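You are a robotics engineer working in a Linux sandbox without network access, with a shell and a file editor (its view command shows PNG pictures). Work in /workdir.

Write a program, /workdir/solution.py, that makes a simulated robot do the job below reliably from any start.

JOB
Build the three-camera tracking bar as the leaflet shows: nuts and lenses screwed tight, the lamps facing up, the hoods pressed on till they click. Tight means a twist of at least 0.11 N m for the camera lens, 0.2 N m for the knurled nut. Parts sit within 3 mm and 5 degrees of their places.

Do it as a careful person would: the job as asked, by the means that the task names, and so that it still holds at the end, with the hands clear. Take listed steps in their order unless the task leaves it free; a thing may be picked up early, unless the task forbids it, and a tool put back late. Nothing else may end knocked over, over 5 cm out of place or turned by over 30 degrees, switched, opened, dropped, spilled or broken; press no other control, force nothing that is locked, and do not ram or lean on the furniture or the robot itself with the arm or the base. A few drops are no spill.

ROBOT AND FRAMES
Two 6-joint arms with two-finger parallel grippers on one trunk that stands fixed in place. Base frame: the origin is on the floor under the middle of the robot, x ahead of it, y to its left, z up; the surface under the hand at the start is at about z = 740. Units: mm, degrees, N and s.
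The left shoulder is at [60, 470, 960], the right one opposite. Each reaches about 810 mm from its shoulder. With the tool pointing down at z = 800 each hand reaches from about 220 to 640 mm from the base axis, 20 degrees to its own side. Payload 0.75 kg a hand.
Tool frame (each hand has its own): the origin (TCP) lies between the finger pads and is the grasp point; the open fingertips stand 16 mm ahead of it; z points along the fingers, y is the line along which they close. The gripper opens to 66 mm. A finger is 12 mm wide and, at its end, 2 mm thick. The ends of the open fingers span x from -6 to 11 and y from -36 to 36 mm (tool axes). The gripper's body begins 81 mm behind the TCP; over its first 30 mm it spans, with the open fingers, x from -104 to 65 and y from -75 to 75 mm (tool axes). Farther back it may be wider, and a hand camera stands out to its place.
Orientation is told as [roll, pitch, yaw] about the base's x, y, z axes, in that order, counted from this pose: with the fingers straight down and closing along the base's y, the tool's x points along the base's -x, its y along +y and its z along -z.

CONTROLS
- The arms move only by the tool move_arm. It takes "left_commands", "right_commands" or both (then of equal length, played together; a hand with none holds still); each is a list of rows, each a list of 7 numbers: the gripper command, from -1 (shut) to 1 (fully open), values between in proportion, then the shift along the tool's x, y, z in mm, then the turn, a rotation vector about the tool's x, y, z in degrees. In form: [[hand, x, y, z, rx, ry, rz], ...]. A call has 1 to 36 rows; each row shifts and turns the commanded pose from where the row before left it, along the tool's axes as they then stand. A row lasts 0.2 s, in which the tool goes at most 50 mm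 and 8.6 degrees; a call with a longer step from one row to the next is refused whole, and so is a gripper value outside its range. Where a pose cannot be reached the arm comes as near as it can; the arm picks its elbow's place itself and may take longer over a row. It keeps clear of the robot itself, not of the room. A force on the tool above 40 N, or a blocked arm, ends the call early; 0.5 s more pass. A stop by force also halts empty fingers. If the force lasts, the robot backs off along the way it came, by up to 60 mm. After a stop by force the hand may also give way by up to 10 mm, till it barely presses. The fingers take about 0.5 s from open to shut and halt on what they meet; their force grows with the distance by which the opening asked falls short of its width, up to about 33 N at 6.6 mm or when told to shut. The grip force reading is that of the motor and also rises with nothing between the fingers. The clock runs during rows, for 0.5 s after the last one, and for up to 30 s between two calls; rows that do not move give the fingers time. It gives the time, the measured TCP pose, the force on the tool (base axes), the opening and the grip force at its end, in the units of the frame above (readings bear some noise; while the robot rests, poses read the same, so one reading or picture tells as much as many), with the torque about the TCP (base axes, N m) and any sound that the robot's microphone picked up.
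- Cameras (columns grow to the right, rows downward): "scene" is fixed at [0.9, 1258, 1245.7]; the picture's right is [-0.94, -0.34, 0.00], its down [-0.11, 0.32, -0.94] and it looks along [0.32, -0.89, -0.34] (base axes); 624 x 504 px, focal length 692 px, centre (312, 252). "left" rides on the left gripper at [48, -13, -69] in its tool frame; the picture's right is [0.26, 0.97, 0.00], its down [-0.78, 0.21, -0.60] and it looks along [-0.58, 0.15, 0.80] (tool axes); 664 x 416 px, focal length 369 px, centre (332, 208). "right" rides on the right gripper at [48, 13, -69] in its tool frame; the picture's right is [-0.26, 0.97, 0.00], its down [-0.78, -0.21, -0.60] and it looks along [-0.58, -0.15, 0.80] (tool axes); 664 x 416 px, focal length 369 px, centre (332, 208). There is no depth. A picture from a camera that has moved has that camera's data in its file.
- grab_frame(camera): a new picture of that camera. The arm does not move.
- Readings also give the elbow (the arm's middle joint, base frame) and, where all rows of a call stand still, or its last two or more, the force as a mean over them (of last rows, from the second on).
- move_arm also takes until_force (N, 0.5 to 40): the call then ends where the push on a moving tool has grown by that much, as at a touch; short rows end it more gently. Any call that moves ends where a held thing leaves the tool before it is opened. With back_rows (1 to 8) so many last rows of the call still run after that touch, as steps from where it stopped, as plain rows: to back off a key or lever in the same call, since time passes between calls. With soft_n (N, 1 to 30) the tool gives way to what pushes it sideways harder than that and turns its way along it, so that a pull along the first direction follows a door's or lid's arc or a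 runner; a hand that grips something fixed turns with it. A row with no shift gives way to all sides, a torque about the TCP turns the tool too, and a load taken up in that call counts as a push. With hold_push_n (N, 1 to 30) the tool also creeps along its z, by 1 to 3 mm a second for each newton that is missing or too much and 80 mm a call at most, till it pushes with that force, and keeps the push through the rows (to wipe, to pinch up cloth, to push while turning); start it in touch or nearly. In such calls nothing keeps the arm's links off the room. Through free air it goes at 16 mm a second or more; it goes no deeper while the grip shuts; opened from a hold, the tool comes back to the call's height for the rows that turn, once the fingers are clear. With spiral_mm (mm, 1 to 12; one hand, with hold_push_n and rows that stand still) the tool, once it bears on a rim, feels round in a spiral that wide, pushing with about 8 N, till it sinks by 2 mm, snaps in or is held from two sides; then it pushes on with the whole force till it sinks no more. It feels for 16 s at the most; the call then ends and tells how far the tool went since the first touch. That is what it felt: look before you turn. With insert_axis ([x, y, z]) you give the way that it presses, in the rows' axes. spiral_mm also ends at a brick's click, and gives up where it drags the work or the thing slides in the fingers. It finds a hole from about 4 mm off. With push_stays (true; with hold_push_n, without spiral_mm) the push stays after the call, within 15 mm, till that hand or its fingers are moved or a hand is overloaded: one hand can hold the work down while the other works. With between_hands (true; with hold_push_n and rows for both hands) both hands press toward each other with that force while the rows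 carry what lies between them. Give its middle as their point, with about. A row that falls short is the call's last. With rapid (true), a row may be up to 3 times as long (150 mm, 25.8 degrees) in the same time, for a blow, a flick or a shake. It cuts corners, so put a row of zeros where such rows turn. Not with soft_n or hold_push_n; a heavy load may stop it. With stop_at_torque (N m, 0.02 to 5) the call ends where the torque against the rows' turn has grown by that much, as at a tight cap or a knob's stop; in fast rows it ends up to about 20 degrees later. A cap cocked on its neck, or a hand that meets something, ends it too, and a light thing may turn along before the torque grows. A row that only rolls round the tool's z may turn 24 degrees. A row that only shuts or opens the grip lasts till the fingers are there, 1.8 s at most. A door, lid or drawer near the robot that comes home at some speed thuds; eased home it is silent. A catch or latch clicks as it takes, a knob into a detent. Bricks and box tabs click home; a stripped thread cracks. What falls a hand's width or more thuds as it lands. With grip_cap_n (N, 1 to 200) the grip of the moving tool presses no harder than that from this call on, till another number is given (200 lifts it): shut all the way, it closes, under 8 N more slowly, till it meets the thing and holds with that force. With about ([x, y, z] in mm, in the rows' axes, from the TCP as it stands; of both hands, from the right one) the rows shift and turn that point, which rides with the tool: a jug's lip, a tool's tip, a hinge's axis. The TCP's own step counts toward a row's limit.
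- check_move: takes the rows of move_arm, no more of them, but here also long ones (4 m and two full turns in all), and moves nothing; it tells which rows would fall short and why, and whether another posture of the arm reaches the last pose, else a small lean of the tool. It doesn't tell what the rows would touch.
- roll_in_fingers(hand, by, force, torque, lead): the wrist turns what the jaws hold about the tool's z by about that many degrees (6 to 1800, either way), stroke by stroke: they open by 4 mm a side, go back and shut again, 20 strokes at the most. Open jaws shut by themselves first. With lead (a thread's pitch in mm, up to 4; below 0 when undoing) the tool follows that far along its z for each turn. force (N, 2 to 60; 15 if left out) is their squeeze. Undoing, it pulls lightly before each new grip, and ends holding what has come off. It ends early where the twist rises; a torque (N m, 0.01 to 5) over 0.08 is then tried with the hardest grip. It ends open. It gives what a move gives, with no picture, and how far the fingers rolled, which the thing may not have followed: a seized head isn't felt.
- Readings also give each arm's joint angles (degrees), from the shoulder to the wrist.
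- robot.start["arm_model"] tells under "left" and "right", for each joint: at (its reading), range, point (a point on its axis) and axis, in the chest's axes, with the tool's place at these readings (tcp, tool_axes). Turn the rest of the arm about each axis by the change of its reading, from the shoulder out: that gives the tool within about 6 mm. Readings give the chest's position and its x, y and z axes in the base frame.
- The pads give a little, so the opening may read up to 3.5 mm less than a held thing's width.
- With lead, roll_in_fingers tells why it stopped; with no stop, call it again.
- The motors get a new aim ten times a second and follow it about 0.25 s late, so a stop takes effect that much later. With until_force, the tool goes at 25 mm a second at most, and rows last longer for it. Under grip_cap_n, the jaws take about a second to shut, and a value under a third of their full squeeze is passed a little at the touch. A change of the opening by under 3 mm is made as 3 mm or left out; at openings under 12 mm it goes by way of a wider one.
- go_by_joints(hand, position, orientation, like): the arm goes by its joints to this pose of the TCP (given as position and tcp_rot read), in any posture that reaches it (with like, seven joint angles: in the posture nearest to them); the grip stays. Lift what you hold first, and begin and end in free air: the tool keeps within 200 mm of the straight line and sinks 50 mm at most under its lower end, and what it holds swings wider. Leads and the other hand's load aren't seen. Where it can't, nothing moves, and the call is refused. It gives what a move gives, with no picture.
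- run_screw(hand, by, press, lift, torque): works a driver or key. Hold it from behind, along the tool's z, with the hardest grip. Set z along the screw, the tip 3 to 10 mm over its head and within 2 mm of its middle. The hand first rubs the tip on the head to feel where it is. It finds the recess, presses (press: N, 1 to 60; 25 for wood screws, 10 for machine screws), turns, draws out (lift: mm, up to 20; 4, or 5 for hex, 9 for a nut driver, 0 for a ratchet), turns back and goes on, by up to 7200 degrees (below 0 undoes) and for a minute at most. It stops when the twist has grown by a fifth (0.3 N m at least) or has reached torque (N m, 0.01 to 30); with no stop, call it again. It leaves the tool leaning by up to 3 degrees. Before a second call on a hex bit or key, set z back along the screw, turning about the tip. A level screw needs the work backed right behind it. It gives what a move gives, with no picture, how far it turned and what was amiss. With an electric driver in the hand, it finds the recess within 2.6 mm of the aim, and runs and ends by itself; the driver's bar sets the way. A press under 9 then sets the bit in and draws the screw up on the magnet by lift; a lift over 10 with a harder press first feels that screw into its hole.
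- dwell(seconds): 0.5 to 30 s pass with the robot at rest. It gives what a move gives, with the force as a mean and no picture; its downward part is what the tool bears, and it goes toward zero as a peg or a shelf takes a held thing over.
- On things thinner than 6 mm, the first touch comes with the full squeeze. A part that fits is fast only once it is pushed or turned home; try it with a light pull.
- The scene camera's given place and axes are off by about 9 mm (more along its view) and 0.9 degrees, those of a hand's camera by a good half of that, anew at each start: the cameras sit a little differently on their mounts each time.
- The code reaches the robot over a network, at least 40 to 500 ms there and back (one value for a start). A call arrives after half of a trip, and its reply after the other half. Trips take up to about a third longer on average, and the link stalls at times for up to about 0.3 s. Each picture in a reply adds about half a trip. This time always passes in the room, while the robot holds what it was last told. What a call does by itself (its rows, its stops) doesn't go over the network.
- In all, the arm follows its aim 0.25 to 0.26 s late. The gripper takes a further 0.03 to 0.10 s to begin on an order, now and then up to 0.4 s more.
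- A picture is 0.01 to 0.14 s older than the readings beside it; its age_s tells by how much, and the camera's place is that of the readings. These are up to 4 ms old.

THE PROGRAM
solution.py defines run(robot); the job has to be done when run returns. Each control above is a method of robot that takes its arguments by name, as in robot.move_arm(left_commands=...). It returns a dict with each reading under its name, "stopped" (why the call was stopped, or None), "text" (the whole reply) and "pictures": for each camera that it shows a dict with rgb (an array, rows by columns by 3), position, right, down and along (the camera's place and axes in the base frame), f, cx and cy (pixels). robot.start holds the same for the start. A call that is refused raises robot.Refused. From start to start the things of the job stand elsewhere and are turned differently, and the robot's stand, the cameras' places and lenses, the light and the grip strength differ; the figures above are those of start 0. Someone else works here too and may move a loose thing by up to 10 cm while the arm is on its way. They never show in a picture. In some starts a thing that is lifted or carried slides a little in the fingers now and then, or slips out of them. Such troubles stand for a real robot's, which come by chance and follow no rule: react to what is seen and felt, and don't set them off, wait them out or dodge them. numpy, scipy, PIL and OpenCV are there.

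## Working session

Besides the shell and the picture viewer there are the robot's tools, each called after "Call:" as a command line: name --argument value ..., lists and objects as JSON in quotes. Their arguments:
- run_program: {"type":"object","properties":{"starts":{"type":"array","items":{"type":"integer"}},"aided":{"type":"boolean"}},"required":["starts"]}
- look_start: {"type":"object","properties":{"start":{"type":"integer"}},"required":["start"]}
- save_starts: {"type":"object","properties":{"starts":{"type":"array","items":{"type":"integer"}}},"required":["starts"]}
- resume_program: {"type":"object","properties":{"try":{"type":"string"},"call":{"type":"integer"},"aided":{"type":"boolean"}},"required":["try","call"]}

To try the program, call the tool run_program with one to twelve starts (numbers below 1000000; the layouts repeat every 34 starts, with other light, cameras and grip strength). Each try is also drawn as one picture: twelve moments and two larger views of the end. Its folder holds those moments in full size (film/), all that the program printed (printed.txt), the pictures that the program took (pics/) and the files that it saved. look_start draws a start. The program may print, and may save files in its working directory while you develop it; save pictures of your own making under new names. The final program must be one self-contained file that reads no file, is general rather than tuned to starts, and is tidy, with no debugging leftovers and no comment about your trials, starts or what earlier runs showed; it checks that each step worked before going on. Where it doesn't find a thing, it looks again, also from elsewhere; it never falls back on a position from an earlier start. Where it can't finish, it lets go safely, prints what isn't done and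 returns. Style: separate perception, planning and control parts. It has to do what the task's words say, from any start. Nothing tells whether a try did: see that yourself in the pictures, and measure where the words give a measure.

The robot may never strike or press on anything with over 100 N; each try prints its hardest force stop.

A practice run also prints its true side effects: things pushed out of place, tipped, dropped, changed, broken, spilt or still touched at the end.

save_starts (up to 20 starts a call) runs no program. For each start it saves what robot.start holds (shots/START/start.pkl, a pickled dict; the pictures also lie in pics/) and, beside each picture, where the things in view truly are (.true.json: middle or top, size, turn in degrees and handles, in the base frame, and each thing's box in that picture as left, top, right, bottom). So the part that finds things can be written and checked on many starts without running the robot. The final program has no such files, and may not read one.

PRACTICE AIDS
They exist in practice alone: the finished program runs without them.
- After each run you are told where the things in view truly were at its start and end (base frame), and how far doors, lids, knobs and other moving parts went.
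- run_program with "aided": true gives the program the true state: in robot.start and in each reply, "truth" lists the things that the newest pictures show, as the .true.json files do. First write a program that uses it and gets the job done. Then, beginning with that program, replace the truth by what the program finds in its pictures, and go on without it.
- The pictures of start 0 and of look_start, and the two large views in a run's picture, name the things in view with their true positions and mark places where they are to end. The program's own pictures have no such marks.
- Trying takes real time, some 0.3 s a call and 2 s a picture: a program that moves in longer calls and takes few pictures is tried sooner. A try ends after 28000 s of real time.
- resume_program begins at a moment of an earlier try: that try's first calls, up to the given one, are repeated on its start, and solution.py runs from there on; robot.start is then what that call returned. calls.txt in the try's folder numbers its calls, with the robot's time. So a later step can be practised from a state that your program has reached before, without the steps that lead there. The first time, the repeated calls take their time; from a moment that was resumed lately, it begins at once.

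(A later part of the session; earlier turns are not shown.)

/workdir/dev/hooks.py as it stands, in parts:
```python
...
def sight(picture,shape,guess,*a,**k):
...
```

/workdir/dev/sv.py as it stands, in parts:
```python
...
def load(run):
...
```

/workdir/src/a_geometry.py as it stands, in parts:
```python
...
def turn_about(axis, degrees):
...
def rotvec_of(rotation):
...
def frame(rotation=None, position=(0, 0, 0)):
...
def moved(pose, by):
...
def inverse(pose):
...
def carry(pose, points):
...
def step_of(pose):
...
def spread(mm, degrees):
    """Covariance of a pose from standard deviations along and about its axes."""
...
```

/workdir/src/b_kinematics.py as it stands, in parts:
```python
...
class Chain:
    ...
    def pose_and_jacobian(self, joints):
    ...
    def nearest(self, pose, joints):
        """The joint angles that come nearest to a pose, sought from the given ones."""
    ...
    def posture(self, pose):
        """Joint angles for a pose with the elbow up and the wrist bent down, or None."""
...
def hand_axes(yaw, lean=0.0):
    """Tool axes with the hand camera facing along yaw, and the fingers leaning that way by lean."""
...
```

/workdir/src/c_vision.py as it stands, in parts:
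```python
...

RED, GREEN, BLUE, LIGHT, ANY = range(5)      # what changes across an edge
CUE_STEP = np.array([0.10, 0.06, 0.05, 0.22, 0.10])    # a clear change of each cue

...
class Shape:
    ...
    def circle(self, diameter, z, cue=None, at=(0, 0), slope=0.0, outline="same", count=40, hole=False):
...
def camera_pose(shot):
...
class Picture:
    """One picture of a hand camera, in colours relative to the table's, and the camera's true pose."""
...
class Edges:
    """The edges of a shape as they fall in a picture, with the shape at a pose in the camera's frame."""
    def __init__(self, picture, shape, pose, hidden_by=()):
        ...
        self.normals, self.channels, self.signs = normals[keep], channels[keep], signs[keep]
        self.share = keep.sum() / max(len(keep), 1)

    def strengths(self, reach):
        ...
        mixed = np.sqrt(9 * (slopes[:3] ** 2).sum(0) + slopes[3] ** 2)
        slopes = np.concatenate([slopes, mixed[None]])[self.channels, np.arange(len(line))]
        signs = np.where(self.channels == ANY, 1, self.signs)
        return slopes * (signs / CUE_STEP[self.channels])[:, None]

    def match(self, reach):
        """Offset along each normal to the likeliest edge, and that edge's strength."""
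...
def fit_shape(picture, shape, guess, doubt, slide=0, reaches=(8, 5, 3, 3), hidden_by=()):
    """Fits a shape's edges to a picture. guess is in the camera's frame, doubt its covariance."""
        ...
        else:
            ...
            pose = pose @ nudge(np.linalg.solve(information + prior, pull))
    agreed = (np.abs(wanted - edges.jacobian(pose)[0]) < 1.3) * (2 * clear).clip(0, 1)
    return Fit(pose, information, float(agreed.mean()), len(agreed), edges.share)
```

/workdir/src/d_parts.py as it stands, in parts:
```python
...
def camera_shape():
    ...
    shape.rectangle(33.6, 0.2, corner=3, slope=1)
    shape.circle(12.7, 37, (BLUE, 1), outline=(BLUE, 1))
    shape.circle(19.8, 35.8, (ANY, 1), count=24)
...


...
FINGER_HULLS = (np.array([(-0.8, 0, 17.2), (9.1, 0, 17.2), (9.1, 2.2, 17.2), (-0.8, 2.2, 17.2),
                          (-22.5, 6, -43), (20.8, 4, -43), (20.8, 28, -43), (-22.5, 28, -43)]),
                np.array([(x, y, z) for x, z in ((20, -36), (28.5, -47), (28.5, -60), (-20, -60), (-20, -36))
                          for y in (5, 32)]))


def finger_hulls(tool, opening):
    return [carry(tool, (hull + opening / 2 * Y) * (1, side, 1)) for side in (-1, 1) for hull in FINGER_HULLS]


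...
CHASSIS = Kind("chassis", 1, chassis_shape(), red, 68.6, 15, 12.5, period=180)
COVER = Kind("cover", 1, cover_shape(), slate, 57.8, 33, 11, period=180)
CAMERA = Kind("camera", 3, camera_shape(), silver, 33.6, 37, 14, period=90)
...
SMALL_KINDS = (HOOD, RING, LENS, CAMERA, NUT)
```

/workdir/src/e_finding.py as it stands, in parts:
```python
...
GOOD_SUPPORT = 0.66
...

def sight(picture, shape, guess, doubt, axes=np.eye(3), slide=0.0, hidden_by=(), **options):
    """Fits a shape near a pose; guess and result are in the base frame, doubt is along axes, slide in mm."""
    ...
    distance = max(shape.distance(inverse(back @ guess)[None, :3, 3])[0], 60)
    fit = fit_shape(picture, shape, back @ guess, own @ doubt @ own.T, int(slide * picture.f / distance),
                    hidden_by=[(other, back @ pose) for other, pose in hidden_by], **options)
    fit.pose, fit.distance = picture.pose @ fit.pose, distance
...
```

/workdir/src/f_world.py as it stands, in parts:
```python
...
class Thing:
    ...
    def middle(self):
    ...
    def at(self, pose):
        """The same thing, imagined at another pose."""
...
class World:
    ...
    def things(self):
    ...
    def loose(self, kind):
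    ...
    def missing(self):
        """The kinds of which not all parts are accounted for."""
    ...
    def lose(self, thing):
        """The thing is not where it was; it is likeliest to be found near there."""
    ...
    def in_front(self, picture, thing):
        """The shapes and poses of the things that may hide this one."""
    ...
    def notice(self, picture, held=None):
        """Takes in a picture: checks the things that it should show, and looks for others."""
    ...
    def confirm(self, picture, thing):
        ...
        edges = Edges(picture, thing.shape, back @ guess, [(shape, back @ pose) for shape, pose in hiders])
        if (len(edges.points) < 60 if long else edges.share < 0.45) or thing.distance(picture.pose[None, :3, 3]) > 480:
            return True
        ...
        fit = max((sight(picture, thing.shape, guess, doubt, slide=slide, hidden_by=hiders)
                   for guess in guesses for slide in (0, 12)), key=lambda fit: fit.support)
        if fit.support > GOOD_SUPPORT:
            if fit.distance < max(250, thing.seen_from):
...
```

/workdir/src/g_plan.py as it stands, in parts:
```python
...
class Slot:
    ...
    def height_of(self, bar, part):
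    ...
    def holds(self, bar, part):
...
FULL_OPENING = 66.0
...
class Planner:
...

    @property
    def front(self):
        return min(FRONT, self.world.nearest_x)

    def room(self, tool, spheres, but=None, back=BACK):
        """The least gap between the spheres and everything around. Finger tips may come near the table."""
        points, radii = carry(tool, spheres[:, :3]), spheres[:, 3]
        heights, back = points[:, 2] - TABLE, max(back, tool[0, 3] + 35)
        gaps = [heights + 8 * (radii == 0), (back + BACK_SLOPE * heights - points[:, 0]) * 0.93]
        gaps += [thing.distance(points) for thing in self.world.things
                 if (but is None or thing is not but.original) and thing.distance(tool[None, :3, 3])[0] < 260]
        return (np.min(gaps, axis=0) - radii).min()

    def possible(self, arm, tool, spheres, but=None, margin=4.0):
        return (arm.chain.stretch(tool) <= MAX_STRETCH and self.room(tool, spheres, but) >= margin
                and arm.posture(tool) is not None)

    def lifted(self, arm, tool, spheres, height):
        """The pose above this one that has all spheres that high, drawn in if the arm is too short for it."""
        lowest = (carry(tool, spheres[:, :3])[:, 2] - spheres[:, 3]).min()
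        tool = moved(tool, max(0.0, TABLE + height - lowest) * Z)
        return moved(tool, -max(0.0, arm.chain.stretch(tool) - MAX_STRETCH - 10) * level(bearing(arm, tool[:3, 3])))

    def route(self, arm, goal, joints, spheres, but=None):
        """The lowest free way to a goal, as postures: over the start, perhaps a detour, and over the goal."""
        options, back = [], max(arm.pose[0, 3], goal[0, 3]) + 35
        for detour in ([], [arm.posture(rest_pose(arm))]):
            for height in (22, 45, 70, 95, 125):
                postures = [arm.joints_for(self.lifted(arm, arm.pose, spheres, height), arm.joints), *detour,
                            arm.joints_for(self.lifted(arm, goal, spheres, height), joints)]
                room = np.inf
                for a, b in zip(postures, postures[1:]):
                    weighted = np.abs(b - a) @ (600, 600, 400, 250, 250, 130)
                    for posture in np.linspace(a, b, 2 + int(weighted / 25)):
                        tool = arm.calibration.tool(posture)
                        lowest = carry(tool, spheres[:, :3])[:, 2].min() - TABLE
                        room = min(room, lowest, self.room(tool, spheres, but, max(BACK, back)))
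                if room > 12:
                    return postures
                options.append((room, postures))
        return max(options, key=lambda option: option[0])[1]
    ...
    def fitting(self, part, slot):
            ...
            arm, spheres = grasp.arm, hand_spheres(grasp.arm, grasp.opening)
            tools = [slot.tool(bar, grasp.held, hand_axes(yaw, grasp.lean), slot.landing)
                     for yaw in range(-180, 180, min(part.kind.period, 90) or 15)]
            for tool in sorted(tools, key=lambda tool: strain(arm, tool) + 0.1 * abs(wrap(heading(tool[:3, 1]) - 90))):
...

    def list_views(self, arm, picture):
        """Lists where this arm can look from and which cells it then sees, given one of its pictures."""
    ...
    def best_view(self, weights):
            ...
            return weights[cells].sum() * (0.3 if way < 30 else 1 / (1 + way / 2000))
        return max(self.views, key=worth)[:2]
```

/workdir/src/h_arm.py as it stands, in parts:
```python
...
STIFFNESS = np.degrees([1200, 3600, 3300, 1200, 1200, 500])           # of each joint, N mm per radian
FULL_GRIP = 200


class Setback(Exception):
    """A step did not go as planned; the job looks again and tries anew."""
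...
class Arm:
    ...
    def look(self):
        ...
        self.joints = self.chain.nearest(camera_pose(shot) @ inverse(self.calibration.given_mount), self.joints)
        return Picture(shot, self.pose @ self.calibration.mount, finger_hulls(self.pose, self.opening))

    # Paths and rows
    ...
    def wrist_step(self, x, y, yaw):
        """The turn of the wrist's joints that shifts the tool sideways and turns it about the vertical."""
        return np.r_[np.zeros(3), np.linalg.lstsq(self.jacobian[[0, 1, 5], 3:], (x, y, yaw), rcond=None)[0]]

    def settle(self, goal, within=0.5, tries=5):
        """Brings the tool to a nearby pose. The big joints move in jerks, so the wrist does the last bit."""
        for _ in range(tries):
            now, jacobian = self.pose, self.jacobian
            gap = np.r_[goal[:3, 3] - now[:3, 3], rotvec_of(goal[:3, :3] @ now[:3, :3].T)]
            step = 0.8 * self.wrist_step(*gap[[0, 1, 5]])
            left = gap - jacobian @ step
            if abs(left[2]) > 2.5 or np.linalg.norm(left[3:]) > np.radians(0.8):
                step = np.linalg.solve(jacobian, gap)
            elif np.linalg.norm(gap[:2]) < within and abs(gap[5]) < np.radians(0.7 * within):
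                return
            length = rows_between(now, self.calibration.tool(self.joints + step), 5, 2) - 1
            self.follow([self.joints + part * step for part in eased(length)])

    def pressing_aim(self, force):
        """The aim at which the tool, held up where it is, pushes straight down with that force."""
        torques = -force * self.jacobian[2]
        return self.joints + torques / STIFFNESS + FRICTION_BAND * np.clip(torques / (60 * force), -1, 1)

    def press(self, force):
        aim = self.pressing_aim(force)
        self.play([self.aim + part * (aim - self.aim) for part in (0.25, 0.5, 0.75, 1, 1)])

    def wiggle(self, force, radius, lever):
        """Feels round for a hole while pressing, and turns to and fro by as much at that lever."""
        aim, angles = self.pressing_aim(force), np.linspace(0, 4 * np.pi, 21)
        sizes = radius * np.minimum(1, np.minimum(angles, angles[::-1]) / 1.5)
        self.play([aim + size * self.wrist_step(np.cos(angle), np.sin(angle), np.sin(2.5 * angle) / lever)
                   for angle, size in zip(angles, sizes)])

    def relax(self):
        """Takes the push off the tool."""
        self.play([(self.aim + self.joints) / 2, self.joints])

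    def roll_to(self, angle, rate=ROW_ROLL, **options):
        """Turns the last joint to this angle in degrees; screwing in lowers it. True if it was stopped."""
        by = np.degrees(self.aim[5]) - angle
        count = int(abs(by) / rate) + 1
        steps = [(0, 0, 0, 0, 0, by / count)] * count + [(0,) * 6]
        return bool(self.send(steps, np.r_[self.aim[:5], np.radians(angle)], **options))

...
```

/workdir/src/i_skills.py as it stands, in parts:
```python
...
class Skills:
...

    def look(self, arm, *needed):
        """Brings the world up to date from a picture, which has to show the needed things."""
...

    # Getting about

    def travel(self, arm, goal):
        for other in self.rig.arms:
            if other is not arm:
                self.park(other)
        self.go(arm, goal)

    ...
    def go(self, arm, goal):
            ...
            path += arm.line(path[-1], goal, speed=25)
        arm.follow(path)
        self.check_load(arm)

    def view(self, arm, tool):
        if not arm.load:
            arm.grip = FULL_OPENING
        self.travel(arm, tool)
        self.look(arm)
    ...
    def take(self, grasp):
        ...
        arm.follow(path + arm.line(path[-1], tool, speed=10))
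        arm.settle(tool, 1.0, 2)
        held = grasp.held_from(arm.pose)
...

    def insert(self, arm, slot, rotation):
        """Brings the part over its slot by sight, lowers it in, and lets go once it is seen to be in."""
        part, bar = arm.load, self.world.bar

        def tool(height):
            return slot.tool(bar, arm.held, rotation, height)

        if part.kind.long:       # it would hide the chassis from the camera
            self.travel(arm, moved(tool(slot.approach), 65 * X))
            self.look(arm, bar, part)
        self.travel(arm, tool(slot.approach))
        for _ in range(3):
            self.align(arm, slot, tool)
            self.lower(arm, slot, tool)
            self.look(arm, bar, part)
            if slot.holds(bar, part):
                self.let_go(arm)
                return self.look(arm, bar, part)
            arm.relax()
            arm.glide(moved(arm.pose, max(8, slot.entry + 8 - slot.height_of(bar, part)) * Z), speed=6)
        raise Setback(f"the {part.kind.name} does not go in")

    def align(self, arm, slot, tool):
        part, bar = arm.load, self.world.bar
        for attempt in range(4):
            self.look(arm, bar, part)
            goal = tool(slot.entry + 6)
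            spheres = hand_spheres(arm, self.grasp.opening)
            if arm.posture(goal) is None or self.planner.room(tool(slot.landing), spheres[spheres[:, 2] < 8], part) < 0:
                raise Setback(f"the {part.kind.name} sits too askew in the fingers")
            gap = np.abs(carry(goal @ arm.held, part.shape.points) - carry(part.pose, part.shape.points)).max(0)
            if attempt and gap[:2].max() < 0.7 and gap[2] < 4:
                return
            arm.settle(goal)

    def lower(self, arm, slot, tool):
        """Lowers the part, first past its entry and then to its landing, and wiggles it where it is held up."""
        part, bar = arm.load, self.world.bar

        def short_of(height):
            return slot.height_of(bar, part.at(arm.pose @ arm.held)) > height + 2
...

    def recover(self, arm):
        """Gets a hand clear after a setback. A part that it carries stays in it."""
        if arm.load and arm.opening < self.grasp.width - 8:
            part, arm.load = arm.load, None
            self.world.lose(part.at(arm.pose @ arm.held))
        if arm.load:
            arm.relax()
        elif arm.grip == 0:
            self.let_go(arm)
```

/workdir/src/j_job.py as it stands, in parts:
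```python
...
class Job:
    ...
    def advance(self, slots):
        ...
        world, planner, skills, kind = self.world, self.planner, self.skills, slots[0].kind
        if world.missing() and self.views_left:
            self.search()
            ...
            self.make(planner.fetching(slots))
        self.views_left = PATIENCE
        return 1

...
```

View /workdir/view/m.png

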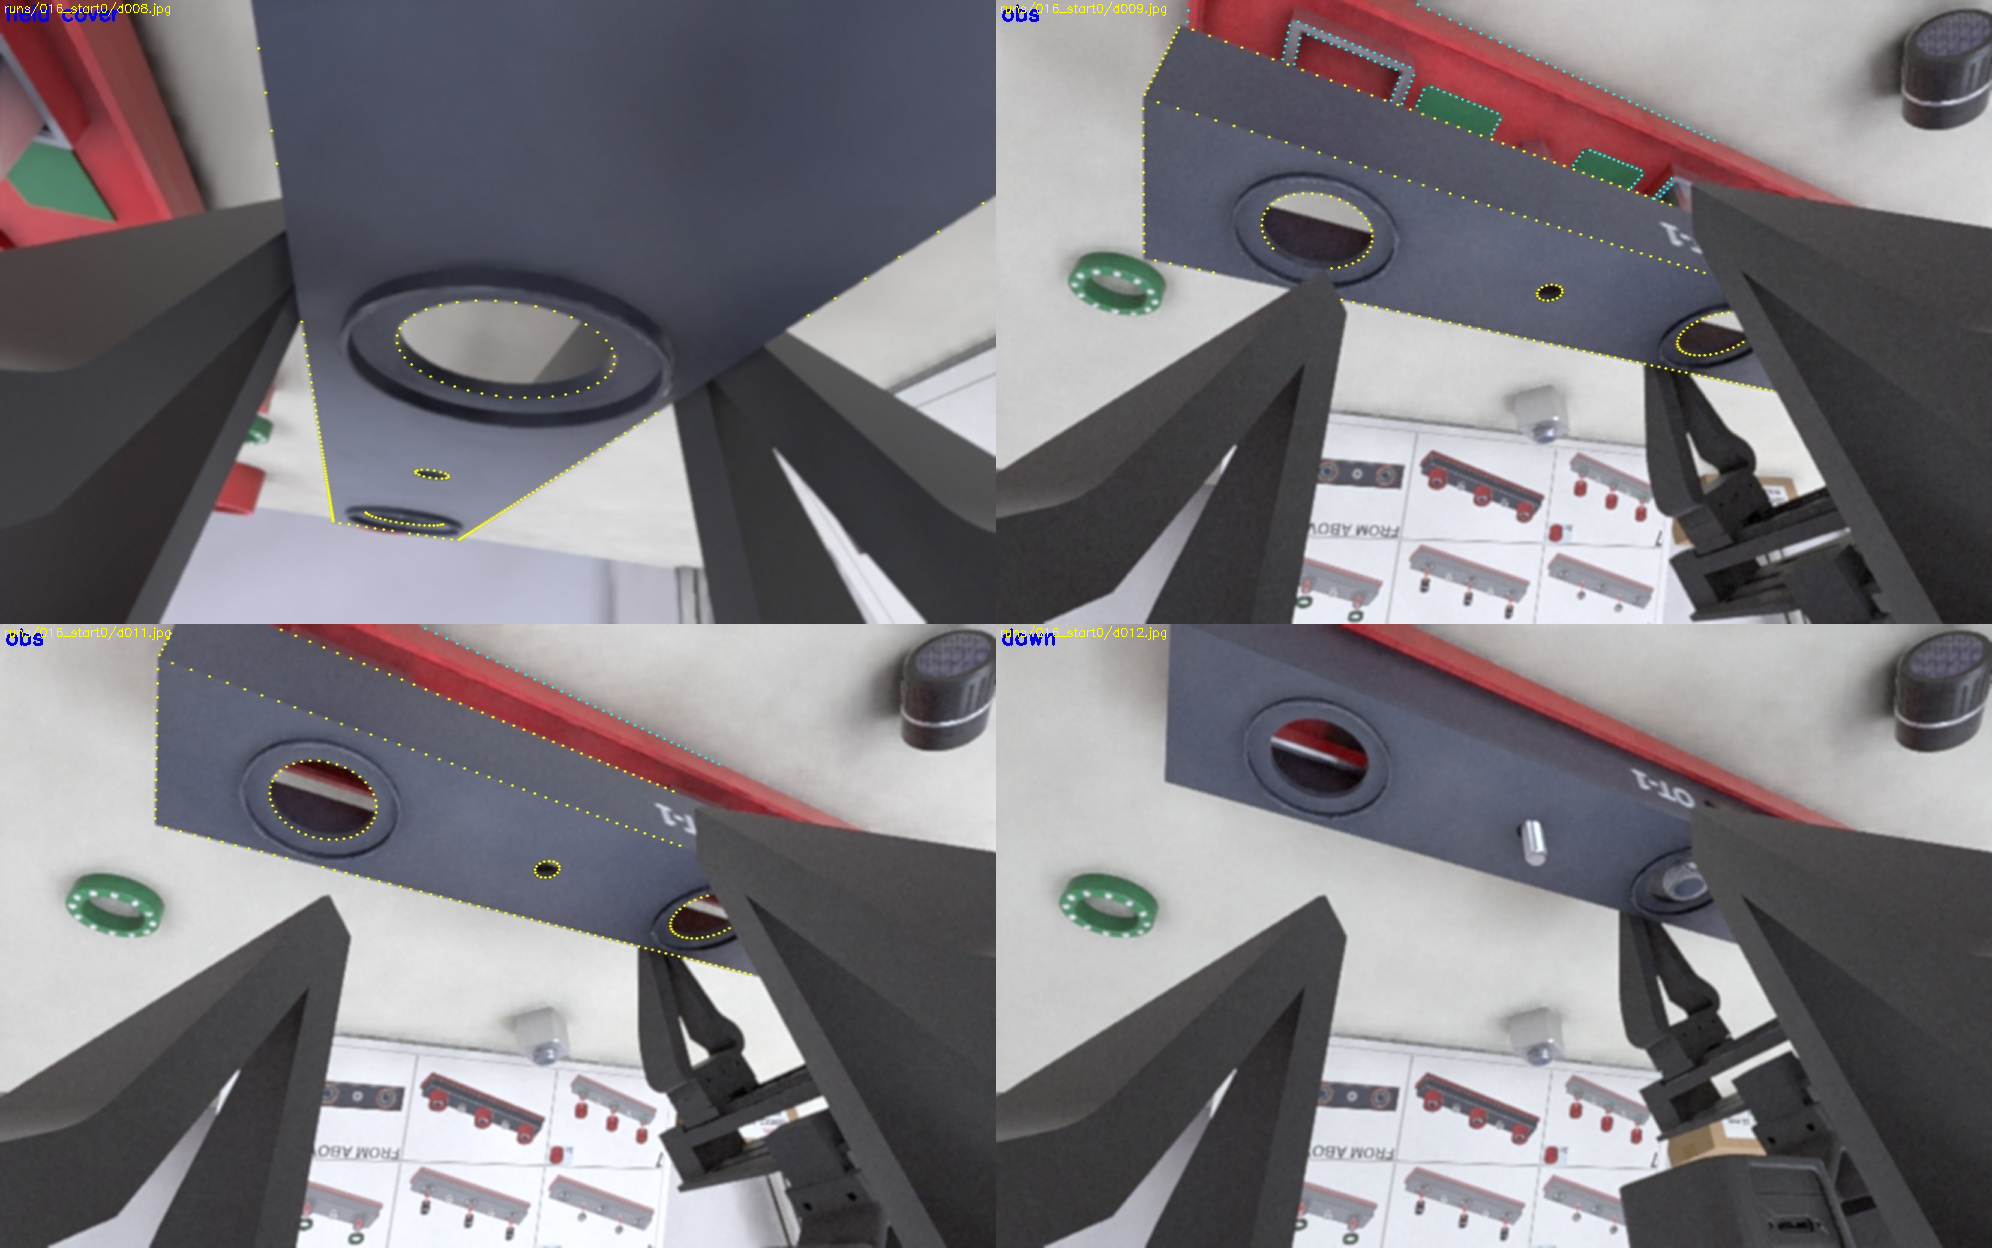

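```bash
cd /workdir && df -h . | tail -1; ls -la runs/029_start0/state/35.pkl; ls runs/029_start0/pics | sed -n 1,50p | tr '\n' ' '; cat runs/029_start0/pics/$(ls runs/029_start0/pics | grep json | sed -n 8p); du -sh runs/029_start0 runs/029_start0/pics; cat dev/simplan.py | head -50
```

```text
/dev/vda        252G  3.2G   79G   4% /
-rw-r--r-- 1 agent agent 436063 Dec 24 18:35 runs/029_start0/state/35.pkl
000_left.json 000_left.png 000_right.json 000_right.png 000_scene.json 000_scene.png 004_left.json 004_left.png 006_left.json 006_left.png 009_left.json 009_left.png 011_left.json 011_left.png 014_left.json 014_left.png 018_right.json 018_right.png 020_right.json 020_right.png 023_right.json 023_right.png 025_right.json 025_right.png 028_right.json 028_right.png 031_right.json 031_right.png 035_left.json 035_left.png 039_right.json 039_right.png 041_right.json 041_right.png 045_left.json 045_left.png 048_left.json 048_left.png 055_left.json 055_left.png 059_left.json 059_left.png 061_left.json 061_left.png 064_left.json 064_left.png 068_right.json 068_right.png 072_left.json 072_left.png {"position": [205.4, 364.1, 1017.7], "right": [0.6202, 0.7765, -0.1114], "down": [0.3748, -0.1685, 0.9117], "along": [0.6892, -0.6071, -0.3955], "f": 368.8, "cx": 332.0, "cy": 208.0, "age_s": 0.126}223M	runs/029_start0
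"offline: run the job's planning on the true layouts with ideal skills"
import os,sys;sys.path.insert(0,"/workdir/dev");os.chdir("/workdir")
from dv import *
from j_job import *
from layouts import things
KINDS={'chassis':CHASSIS,'cover':COVER,'camera':CAMERA,'nut':NUT,'lens':LENS,'ring':RING,'hood':HOOD}
class FakeRobot:
    def __init__(s,n): s.start=pickle.load(open(f'shots/{n}/start.pkl','rb'))
class Fake:
    def __init__(s,job): s.j=job;s.w=job.world;s.log=[];s.grasp=None
    def make(s,m):
        s.grasp=g=m.grasp
        if m.drags: s.drag(g,m.tool@g.held)
        elif m.slot: s.insert(g.arm,m.slot,m.tool[:3,:3])
        else: s.put_down(g.arm,m.tool)
    def tag(s,g): return f'{g.thing.kind.name[-4:]}{g.arm.side[0].upper()}{g.lean}'+(f't{g.twist}' if g.twist else '')
    def insert(s,arm,slot,R):
        g=s.grasp;g.thing.pose=slot.tool(s.w.bar,g.held,R,slot.landing)@g.held;s.log.append('I:'+s.tag(g))
    def put_down(s,arm,tool):
        g=s.grasp;p=g.thing;a=p.middle;ly=p.lying;p.pose=tool@g.held;p.pose=p.kind.resting(p.middle,heading(p.pose[:3,2]),90) if p.lying else p.kind.resting(p.middle,heading(p.levelled()[:3,0]),180*(p.tilt>90))
        s.log.append(('R:' if ly and not p.lying else 'S:')+s.tag(g)+f'({a[0]:.0f},{a[1]:.0f}>{p.middle[0]:.0f},{p.middle[1]:.0f})')
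    def drag(s,g,end): g.thing.pose=end;s.log.append('D:'+s.tag(g)+f'>{end[0,3]:.0f},{end[1,3]:.0f}')
    def fasten(s,part,slot):
        a=s.j.planner.server(slot);o=slot.pose(s.w.bar,slot.grip+35)[:3,3];assert a.chain.stretch(frame(hand_axes(0),o))<592
def make(n):
    job=Job(FakeRobot(n));job.skills=Fake(job);w=job.world
    for t in things(n):
        k=KINDS.get(t['name'].split()[-1])
        if k is CHASSIS: w.bar.pose=truepose(t)
        elif k: w.add(Thing(k,truepose(t)),None)
    job.views_left=0;job.search=lambda:setattr(job,'views_left',0)
    return job
if __name__=='__main__':
    for n in map(int,sys.argv[1:]):
        job=make(n);t0=time.time();res='ok'
        import signal
        def alarm(*a): raise KeyboardInterrupt('time')
        signal.signal(signal.SIGALRM,alarm);signal.alarm(25)
        try: job.build()
        except (Stuck,KeyboardInterrupt,TypeError) as e: res='STUCK '+str(e)
        signal.alarm(0);L=job.skills.log
        if res!='ok': print('   left',[(p.kind.name[-4:],*p.middle[:2].round().tolist(),round(heading(p.pose[:3,2 if p.lying else 0]))) for p in job.world.parts],'nx',job.world.nearest_x)
        print(n,res,len(L),f'{time.time()-t0:.0f}s',[k.name for k in job.world.missing()],' '.join(L[:30]) if os.environ.get('V') or res!='ok' else ''.join(l[0] for l in L),flush=True)
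```

```bash
cd /workdir && mkdir -p backup/c6 && cp -r src dev/hooks.py backup/c6/ && cat > dev/lab.py <<'E'
"offline access to saved job states"
import sys,pickle,json,glob,os,time;sys.path.insert(0,'/workdir/src')
from j_job import *
import j_job
from PIL import Image
np.set_printoptions(precision=1,suppress=True,linewidth=220)
SH={k.name:k for k in (CHASSIS,COVER,*SMALL_KINDS)};SH.update({k.name+'.s':k.shape for k in list(SH.values())})
class U(pickle.Unpickler):
    def persistent_load(s,k): return None if k=='robot' else getattr(j_job,k[6:]) if k.startswith('class ') else SH[k]
def state(run,n,d='state'): return U(open(f'/workdir/runs/{run}/{d}/{n}.pkl','rb')).load()
def shot(path):
    s=json.load(open(path+'.json'));s['rgb']=np.array(Image.open(path+'.png').convert('RGB'));return s
def picture(arm,s):
    arm.joints=arm.chain.nearest(camera_pose(s)@inverse(arm.calibration.given_mount),arm.posture(camera_pose(s)@inverse(arm.calibration.given_mount)))
    return Picture(s,arm.pose@arm.calibration.mount,finger_hulls(arm.pose,arm.opening))
def overlay(s,pic,items,name,k=2,crop=None):
    im=cv2.resize(s['rgb'][...,::-1],None,fx=k,fy=k,interpolation=cv2.INTER_CUBIC);back=inverse(pic.pose)
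    for shape,pose,hid in items:
        e=Edges(pic,shape,back@pose,[(a,back@b) for a,b in hid])
        if not len(e.pixels): continue
        o,c=e.match(3)
        for p,ok in zip(e.pixels,(abs(o)<1.3)&(c>.3)): cv2.circle(im,tuple(np.round(((p+.5)*k-.5)*16).astype(int)),20,(0,255,255) if ok else (255,0,255),-1,cv2.LINE_AA,4)
    if crop: im=im[crop[1]*k:crop[3]*k,crop[0]*k:crop[2]*k]
    cv2.imwrite(name,im)
E
cat > /tmp/t.py <<'E'
import sys;sys.path.insert(0,'/workdir/dev')
from lab import *
j=state('029_start0',35);a=j.rig.arms[0];a.opening=33
s=shot('runs/029_start0/pics/055_left');p=picture(a,s)
g=frame(turn_about(Z,-.9),(423.8,-42.8,782.7-18.5))
for r in ((8,5,3,3),(14,9,6,4,4)):
  for sl in (0,6):
    f=sight(p,CAMERA.shape,g,spread((2.5,.6,2.5),(1.5,5,1.5)),a.pose[:3,:3],sl,reaches=r);print(r,sl,f.support,f.count,f.distance,step_of(inverse(g)@f.pose)*[1,1,1,57,57,57])
overlay(s,p,[(CAMERA.shape,f.pose,[]),(CHASSIS.shape,j.world.bar.pose,[(CAMERA.shape,f.pose)])],'view/m.png',3,(170,0,520,300))
E
python /tmp/t.py
```

```text
(8, 5, 3, 3) 0 0.45600491058254655 86 70.66891345906286 [-0.4 -0.1  0.   1.2  0.   0.4]
(8, 5, 3, 3) 6 0.4804233413536188 86 70.66891345906286 [-0.5 -0.   0.2  1.1 -0.1  0.5]
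(14, 9, 6, 4, 4) 0 0.4675052018381309 86 70.66891345906286 [-0.5 -0.1  0.1  1.1  0.   0.4]
(14, 9, 6, 4, 4) 6 0.467238518539383 86 70.66891345906286 [-0.5 -0.1  0.1  1.1  0.1  0.4]
```

View /workdir/view/m.png

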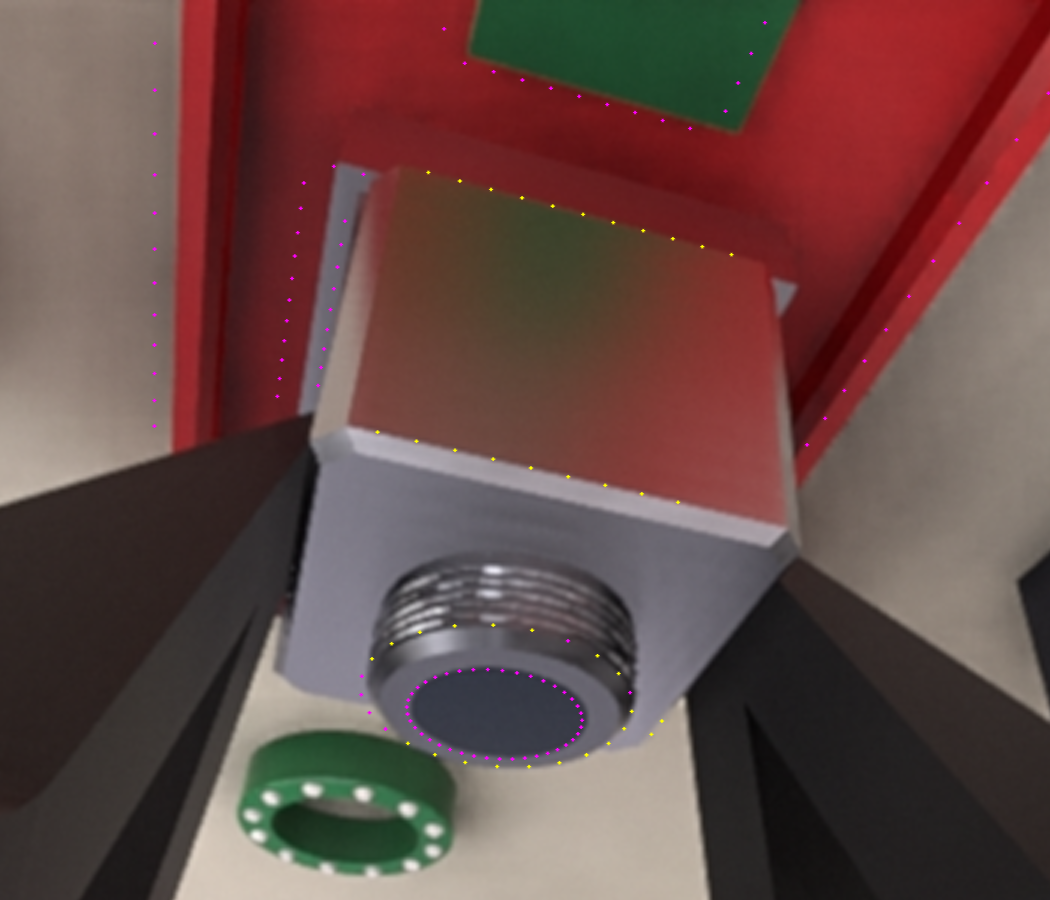

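```bash
cd /workdir && cat > /tmp/e.py <<'E'
import re
def sub(f,a,b,n=1):
    p='/workdir/src/'+f;s=open(p).read();assert s.count(a)>=1,(f,a[:60]);assert n!=1 or s.count(a)==1,(f,a[:60],s.count(a));open(p,'w').write(s.replace(a,b))
def cut(f,start,end,new):
    p='/workdir/src/'+f;s=open(p).read();i=s.index(start);j=s.index(end,i) if end else len(s);open(p,'w').write(s[:i]+new+s[j:])
E
cp /tmp/e.py dev/e.py; cat > /tmp/p.py <<'E'
import sys;sys.path.insert(0,'/workdir/dev')
from e import *
f='c_vision.py'
sub(f,'''RED, GREEN, BLUE, LIGHT, ANY = range(5)      # what changes across an edge
CUE_STEP = np.array([0.10, 0.06, 0.05, 0.22, 0.10])    # a clear change of each cue''',
'''RED, GREEN, BLUE, LIGHT, ANY, GLASS = range(6)      # what changes across an edge; glass is bluer or darker
CUE_STEP = np.array([0.10, 0.06, 0.05, 0.22, 0.10, 0.05])    # a clear change of each cue''')
sub(f,'''        slopes = np.concatenate([slopes, mixed[None]])[self.channels, np.arange(len(line))]
        signs = np.where(self.channels == ANY, 1, self.signs)
        return slopes * (signs / CUE_STEP[self.channels])[:, None]''',
'''        glass = np.maximum(slopes[BLUE], -0.3 * slopes[LIGHT])
        slopes = np.concatenate([slopes, [mixed, glass]])[self.channels, np.arange(len(line))]
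        return slopes * (self.signs / CUE_STEP[self.channels])[:, None]''')
sub(f,'''        self.share = keep.sum() / max(len(keep), 1)
''','''        self.share, self.pixels_per_mm = keep.sum() / max(len(keep), 1), picture.f / seen[keep, 2]
''')
sub(f,'''    agreed = (np.abs(wanted - edges.jacobian(pose)[0]) < 1.3) * (2 * clear).clip(0, 1)''',
'''    near = np.abs(wanted - edges.jacobian(pose)[0]) < np.maximum(1.3, 0.45 * edges.pixels_per_mm)
    agreed = near * (2 * clear).clip(0, 1)''')
f='d_parts.py'
sub(f,"shape.circle(12.7, 37, (BLUE, 1), outline=(BLUE, 1))","shape.circle(12.7, 37, (GLASS, 1))")
sub(f,'''def finger_hulls(tool, opening):
    return [carry(tool, (hull + opening / 2 * Y) * (1, side, 1)) for side in (-1, 1) for hull in FINGER_HULLS]
''','''HAND_HULL = np.array(list(itertools.product((-104, 75), (-75, 75), (-55, -300))))


def finger_hulls(tool, opening):
    return [carry(tool, (hull + opening / 2 * Y) * (1, side, 1)) for side in (-1, 1) for hull in FINGER_HULLS]
''')
sub(f,'''for y in (5, 32)]))


HAND''','''for y in (5, 32)]))
HAND''')
f='e_finding.py'
sub(f,'''def sight(picture, shape, guess, doubt, axes=np.eye(3), slide=0.0, hidden_by=(), **options):''',
'''def sight(picture, shape, guess, doubt, axes=np.eye(3), slide=0.0, hidden_by=(), reaches=(8, 5, 3, 3)):''')
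sub(f,'''    fit = fit_shape(picture, shape, back @ guess, own @ doubt @ own.T, int(slide * picture.f / distance),
                    hidden_by=[(other, back @ pose) for other, pose in hidden_by], **options)''',
'''    reaches = [round(reach * max(1, 110 / distance)) for reach in reaches]
    fit = fit_shape(picture, shape, back @ guess, own @ doubt @ own.T, int(slide * picture.f / distance), reaches,
                    [(other, back @ pose) for other, pose in hidden_by])''')
f='f_world.py'
sub(f,"len(edges.points) < 60 if long","len(edges.points) < 25 if long")
sub(f,'''                   for guess in guesses for slide in (0, 12)), key=lambda fit: fit.support)''',
'''                   for guess in guesses for slide in (0, 12)),
                  key=lambda fit: fit.support - 0.008 * np.linalg.norm(thing.at(fit.pose).middle - thing.middle))''')

f='g_plan.py'
sub(f,"for height in (22, 45, 70, 95, 125):","for height in (95, 125) if self.world.missing() else (45, 70, 95, 125):")
sub(f,'''            tools = [slot.tool(bar, grasp.held, hand_axes(yaw, grasp.lean), slot.landing)
                     for yaw in range(-180, 180, min(part.kind.period, 90) or 15)]''',
'''            yaws = [-90 * arm.sign] if part.kind.long else range(-180, 180, part.kind.period or 15)
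            tools = [slot.tool(bar, grasp.held, hand_axes(yaw, grasp.lean), slot.landing) for yaw in yaws]''')
sub(f,'''    def list_views(self''','''    def watching_view(self, arm):
        """A view of the arm's own half of the bar, out of the way of the other hand over its middle."""
        target = self.world.bar.pose[:3, 3] + (0, 90 * arm.sign, 35)
        for yaw, lean in itertools.product((40, 25, 55), (20, 30, 10)):
            tool = view_pose(arm, target, 230, -arm.sign * yaw, lean)
            if self.possible(arm, tool, hand_spheres(arm, FULL_OPENING), margin=15):
                break
        return tool

    def list_views(self''')
sub(f,"return max(self.views, key=worth)[:2]","return max((view for view in self.views if not view[0].load), key=worth)[:2]")

f='h_arm.py'
sub(f,'''        return Picture(shot, self.pose @ self.calibration.mount, finger_hulls(self.pose, self.opening))
''','''        hulls = [hull for arm in self.rig.arms for hull in finger_hulls(arm.pose, arm.opening)]
        return Picture(shot, self.pose @ self.calibration.mount, hulls + [carry(self.other.pose, HAND_HULL)])
''')
sub(f,'''    @property
    def jacobian(self):
        return self.chain.pose_and_jacobian(self.joints + self.calibration.offsets)[1]
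''','''    @property
    def other(self):
        return self.rig.arms[self.sign > 0]

    @property
    def focus(self):
        """The point of the tool frame that has to be exact: the foot of the part carried, else the TCP."""
        return self.held[:3, 3] if self.load else np.zeros(3)

    @property
    def jacobian(self):
        """How the joints move the focus and turn the tool."""
        pose, jacobian = self.chain.pose_and_jacobian(self.joints + self.calibration.offsets)
        jacobian[:3] += np.cross(jacobian[3:].T, pose[:3, :3] @ self.focus).T
        return jacobian

    def gap(self, goal):
        """The shift of the focus and the turn, in the base's axes, that take the tool to a pose."""
        now = self.pose
        return np.r_[carry(goal, self.focus) - carry(now, self.focus), rotvec_of(goal[:3, :3] @ now[:3, :3].T)]
''')
cut(f,"    def settle(","    def relax(",'''    def settle(self, goal, within=0.5, tries=5):
        """Brings the tool to a nearby pose. The big joints move in jerks, so the wrist does the last bit."""
        for _ in range(tries):
            gap, jacobian = self.gap(goal), self.jacobian
            step = self.wrist_step(*gap[SIDEWAYS])
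            left = gap - jacobian @ step
            if abs(left[2]) > 2.5 or np.linalg.norm(left[3:]) > np.radians(1.1):
                step = self.joints_for(goal, self.joints) - self.joints
            elif np.linalg.norm(gap[:2]) < within and abs(gap[5]) < np.radians(0.7 * within):
                return
            length = rows_between(self.pose, self.calibration.tool(self.joints + 0.85 * step), 5, 2) - 1
            self.follow([self.joints + 0.85 * part * step for part in eased(length)])

    def sink(self, goal, stride, force):
        """Lowers the tool to a pose under it by the shoulder alone, while the wrist keeps it over that pose.

        It stops where it is held up with about that force. True if it has got there.
        """
        for _ in range(30):
            gap, jacobian = self.gap(goal), self.jacobian
            lever, lead = -jacobian[2, SHOULDER], self.aim[SHOULDER] - self.joints[SHOULDER]
            push = max(0.0, lead - FRICTION_BAND[SHOULDER]) * STIFFNESS[SHOULDER] / lever
            if gap[2] > -1 or push > force:
                break
            step = np.eye(6)[SHOULDER] * min(stride if push < 2 else 3, 0.5 - gap[2]) / lever
            step += self.wrist_step(*(gap - jacobian @ step * (0.7 if push < 2 else 0.3))[SIDEWAYS])
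            aim = self.joints + step + np.sign(step) * FRICTION_BAND - push * jacobian[2] / STIFFNESS
            self.ease_to(aim, 3 + int(stride / 5))
        return self.gap(goal)[2] > -2

    def ease_to(self, aim, rows):
        self.play([self.aim + part * (aim - self.aim) for part in np.arange(1, rows + 1) / rows])

    def pressing_aim(self, force):
        """The aim at which the tool, held up where it is, pushes straight down with that force."""
        torques = -force * self.jacobian[2]
        return self.joints + torques / STIFFNESS + FRICTION_BAND * np.clip(torques / (60 * force), -1, 1)

    def press(self, force):
        self.ease_to(self.pressing_aim(force), 5)

    def wiggle(self, goal, force, radius, lever):
        """Presses and feels round the place over a pose for a hole, turning to and fro by as much at that lever."""
        aim = self.pressing_aim(force) + self.wrist_step(*self.gap(goal)[SIDEWAYS].clip(-3, 3))
        angles = np.linspace(0, 4 * np.pi, 17)
        sizes = radius * np.minimum(1, np.minimum(angles, angles[::-1]) / 1.5)
        self.play([aim + size * self.wrist_step(np.cos(angle), np.sin(angle), np.sin(2.5 * angle) / lever)
                   for angle, size in zip(angles, sizes)])

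''')
sub(f,"FULL_GRIP = 200\n","FULL_GRIP = 200\nSHOULDER = 1                 # of the joints\nSIDEWAYS = [0, 1, 5]         # of a six-vector: what leaves the height and the tilt alone\n")
sub(f,"self.jacobian[[0, 1, 5], 3:]","self.jacobian[SIDEWAYS, 3:]")

f='i_skills.py'
cut(f,"    def look(","    # Getting about",'''    @property
    def holder(self):
        return next((arm for arm in self.rig.arms if arm.load), None)

    def look(self, arm, *needed):
        """Brings the world up to date from a picture, which has to show the needed things."""
        self.check_load()
        picture, holder = arm.look(), self.holder
        load = holder and holder.load
        if load:
            load.pose = holder.pose @ holder.held
            if holder is arm or load in needed:
                self.measure_load(holder, picture, 0.6 if holder is arm else 3)
        self.world.notice(picture, load)
        for thing in needed:
            if not (thing.fresh and thing in self.world.things):
                if thing in self.world.things and thing is not load:
                    self.world.lose(thing)
                raise Setback(f"the {thing.kind.name} is not seen where it should be")

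    def measure_load(self, arm, picture, play):
        """Finds how the part sits in the fingers, in which it may have slid or swung; play is the doubt across them."""
        part, tool, fits = arm.load, arm.pose, []
        hiders = self.world.in_front(picture, part)
        for mm, degrees, slide in ((2.5, 5, 0), (6, 15, 10)):
            fits.append(sight(picture, part.shape, part.pose, spread((mm, play, mm), (1, degrees, 1)),
                              tool[:3, :3], slide, hiders))
            if fits[-1].support > 0.85:
                break
        fit = max(fits, key=lambda fit: fit.support)
        part.fresh = fit.support > GOOD_SUPPORT
        if part.fresh:
            part.pose, arm.held = fit.pose, inverse(tool) @ fit.pose

    def check_load(self):
        arm = self.holder
        if arm and arm.opening < self.grasp.width - 8:
            part, arm.load = arm.load, None
            self.world.lose(part.at(arm.pose @ arm.held))
            raise Setback(f"the {part.kind.name} has slipped out of the fingers")

''')
sub(f,'''        for other in self.rig.arms:
            if other is not arm:
                self.park(other)
        self.go(arm, goal)''','''        self.park(arm.other)
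        self.go(arm, goal)''')
sub(f,'''        arm.follow(path)
        self.check_load(arm)''','''        arm.follow(path)
        self.check_load()''')
sub(f,'''        if not arm.load:
            arm.grip = FULL_OPENING
        self.travel(arm, tool)''','''        arm.grip = FULL_OPENING
        self.travel(arm, tool)''')
sub(f,"arm.settle(tool, 1.0, 2)","arm.settle(tool, 1.2, 4)")
cut(f,"    def insert(","    def fasten(",'''    def insert(self, arm, slot, rotation):
        """Brings the part over its slot by sight, lowers it in, and lets go once it is seen to be in.

        The cover hides the chassis from the hand that holds it, so the other hand watches.
        """
        part, bar, watcher = arm.load, self.world.bar, arm

        def tool(height):
            return slot.tool(bar, arm.held, rotation, height)

        if part.kind.long:
            watcher = arm.other
            self.go(watcher, self.planner.watching_view(watcher))
            self.look(watcher, bar)
        self.go(arm, tool(slot.approach))
        for _ in range(4):
            self.align(arm, watcher, slot, tool)
            self.lower(arm, slot, tool)
            self.look(watcher, bar, part)
            if slot.holds(bar, part):
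                self.let_go(arm)
                return self.look(watcher, bar, part)
            arm.relax()
            arm.glide(moved(arm.pose, max(8, slot.entry + 14 - slot.height_of(bar, part)) * Z), speed=6)
        raise Setback(f"the {part.kind.name} does not go in")

    def align(self, arm, watcher, slot, tool):
        """Brings the part to a little over its entry, till a picture shows it there."""
        part, bar = arm.load, self.world.bar
        spheres = hand_spheres(arm, self.grasp.opening)
        for attempt in range(4):
            self.look(watcher, bar, part)
            goal = tool(slot.entry + 7)
            if arm.posture(goal) is None or self.planner.room(tool(slot.landing), spheres[spheres[:, 2] < 8], part) < 0:
                raise Setback(f"the {part.kind.name} sits too askew in the fingers")
            gap = np.abs(carry(goal @ arm.held, part.shape.points) - carry(part.pose, part.shape.points)).max(0)
            if attempt and gap[:2].max() < 1.5 and gap[2] < 5:
                return
            arm.settle(goal, 0.8)

    def lower(self, arm, slot, tool):
        """Lowers the part, in short strides past its entry and then to its landing, and wiggles it if it is held up."""
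        for height, stride in ((max(slot.entry - 4, slot.landing), 3), (slot.landing, 10)):
            radii = [1.5, 2.5]
            while not arm.sink(tool(height), stride, 4):
                if not radii:
                    return
                arm.wiggle(tool(height), 3, radii.pop(0), 200 if arm.load.kind.long else 40)
        arm.press(4)

''')
cut(f,"    def recover(",None,'''    def recover(self, arm):
        """Gets a hand clear after a setback. A part that it carries stays in it."""
        if arm.load:
            self.check_load()
            arm.relax()
        elif arm.grip == 0:
            self.let_go(arm)
''')
f='j_job.py'
cut(f,"        if world.missing() and self.views_left:","        self.views_left = PATIENCE\n        return 1",'''        bar, holder = world.bar, skills.holder
        placed = [(part, slot) for slot in slots for part in world.loose(kind)
                  if bar.pose is not None and slot.holds(bar, part)]
        if holder and bar.pose is not None:
            skills.put_down(holder, planner.stowing(skills.grasp, holder.held))
        elif placed and not placed[0][1].grip:
            self.record(*placed[0])
        elif placed and planner.bar_goal() is None:
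            skills.fasten(*placed[0])
            self.record(*placed[0])
        elif world.missing() and self.views_left:
            self.search()
            return 0
        elif bar.pose is None or not world.loose(kind):
            raise Stuck(f"no {'chassis' if bar.pose is None else kind.name} is found")
        elif (goal := planner.bar_goal()) is not None:
            self.make(planner.dragging(bar, goal))
        else:
            self.make(planner.fetching(slots))
''')
E
python /tmp/p.py && python /tmp/t.py
```

```text
(8, 5, 3, 3) 0 0.9767441860465116 86 70.66891345906286 [-0.2 -0.3 -0.3  1.2  0.2  0.3]
(8, 5, 3, 3) 6 0.9767441860465116 86 70.66891345906286 [-0.2 -0.3 -0.3  1.2  0.2  0.3]
(14, 9, 6, 4, 4) 0 0.9767441860465116 86 70.66891345906286 [-0.3 -0.3 -0.3  1.2  0.3  0.2]
(14, 9, 6, 4, 4) 6 0.9767441860465116 86 70.66891345906286 [-0.3 -0.3 -0.3  1.2  0.3  0.2]
```

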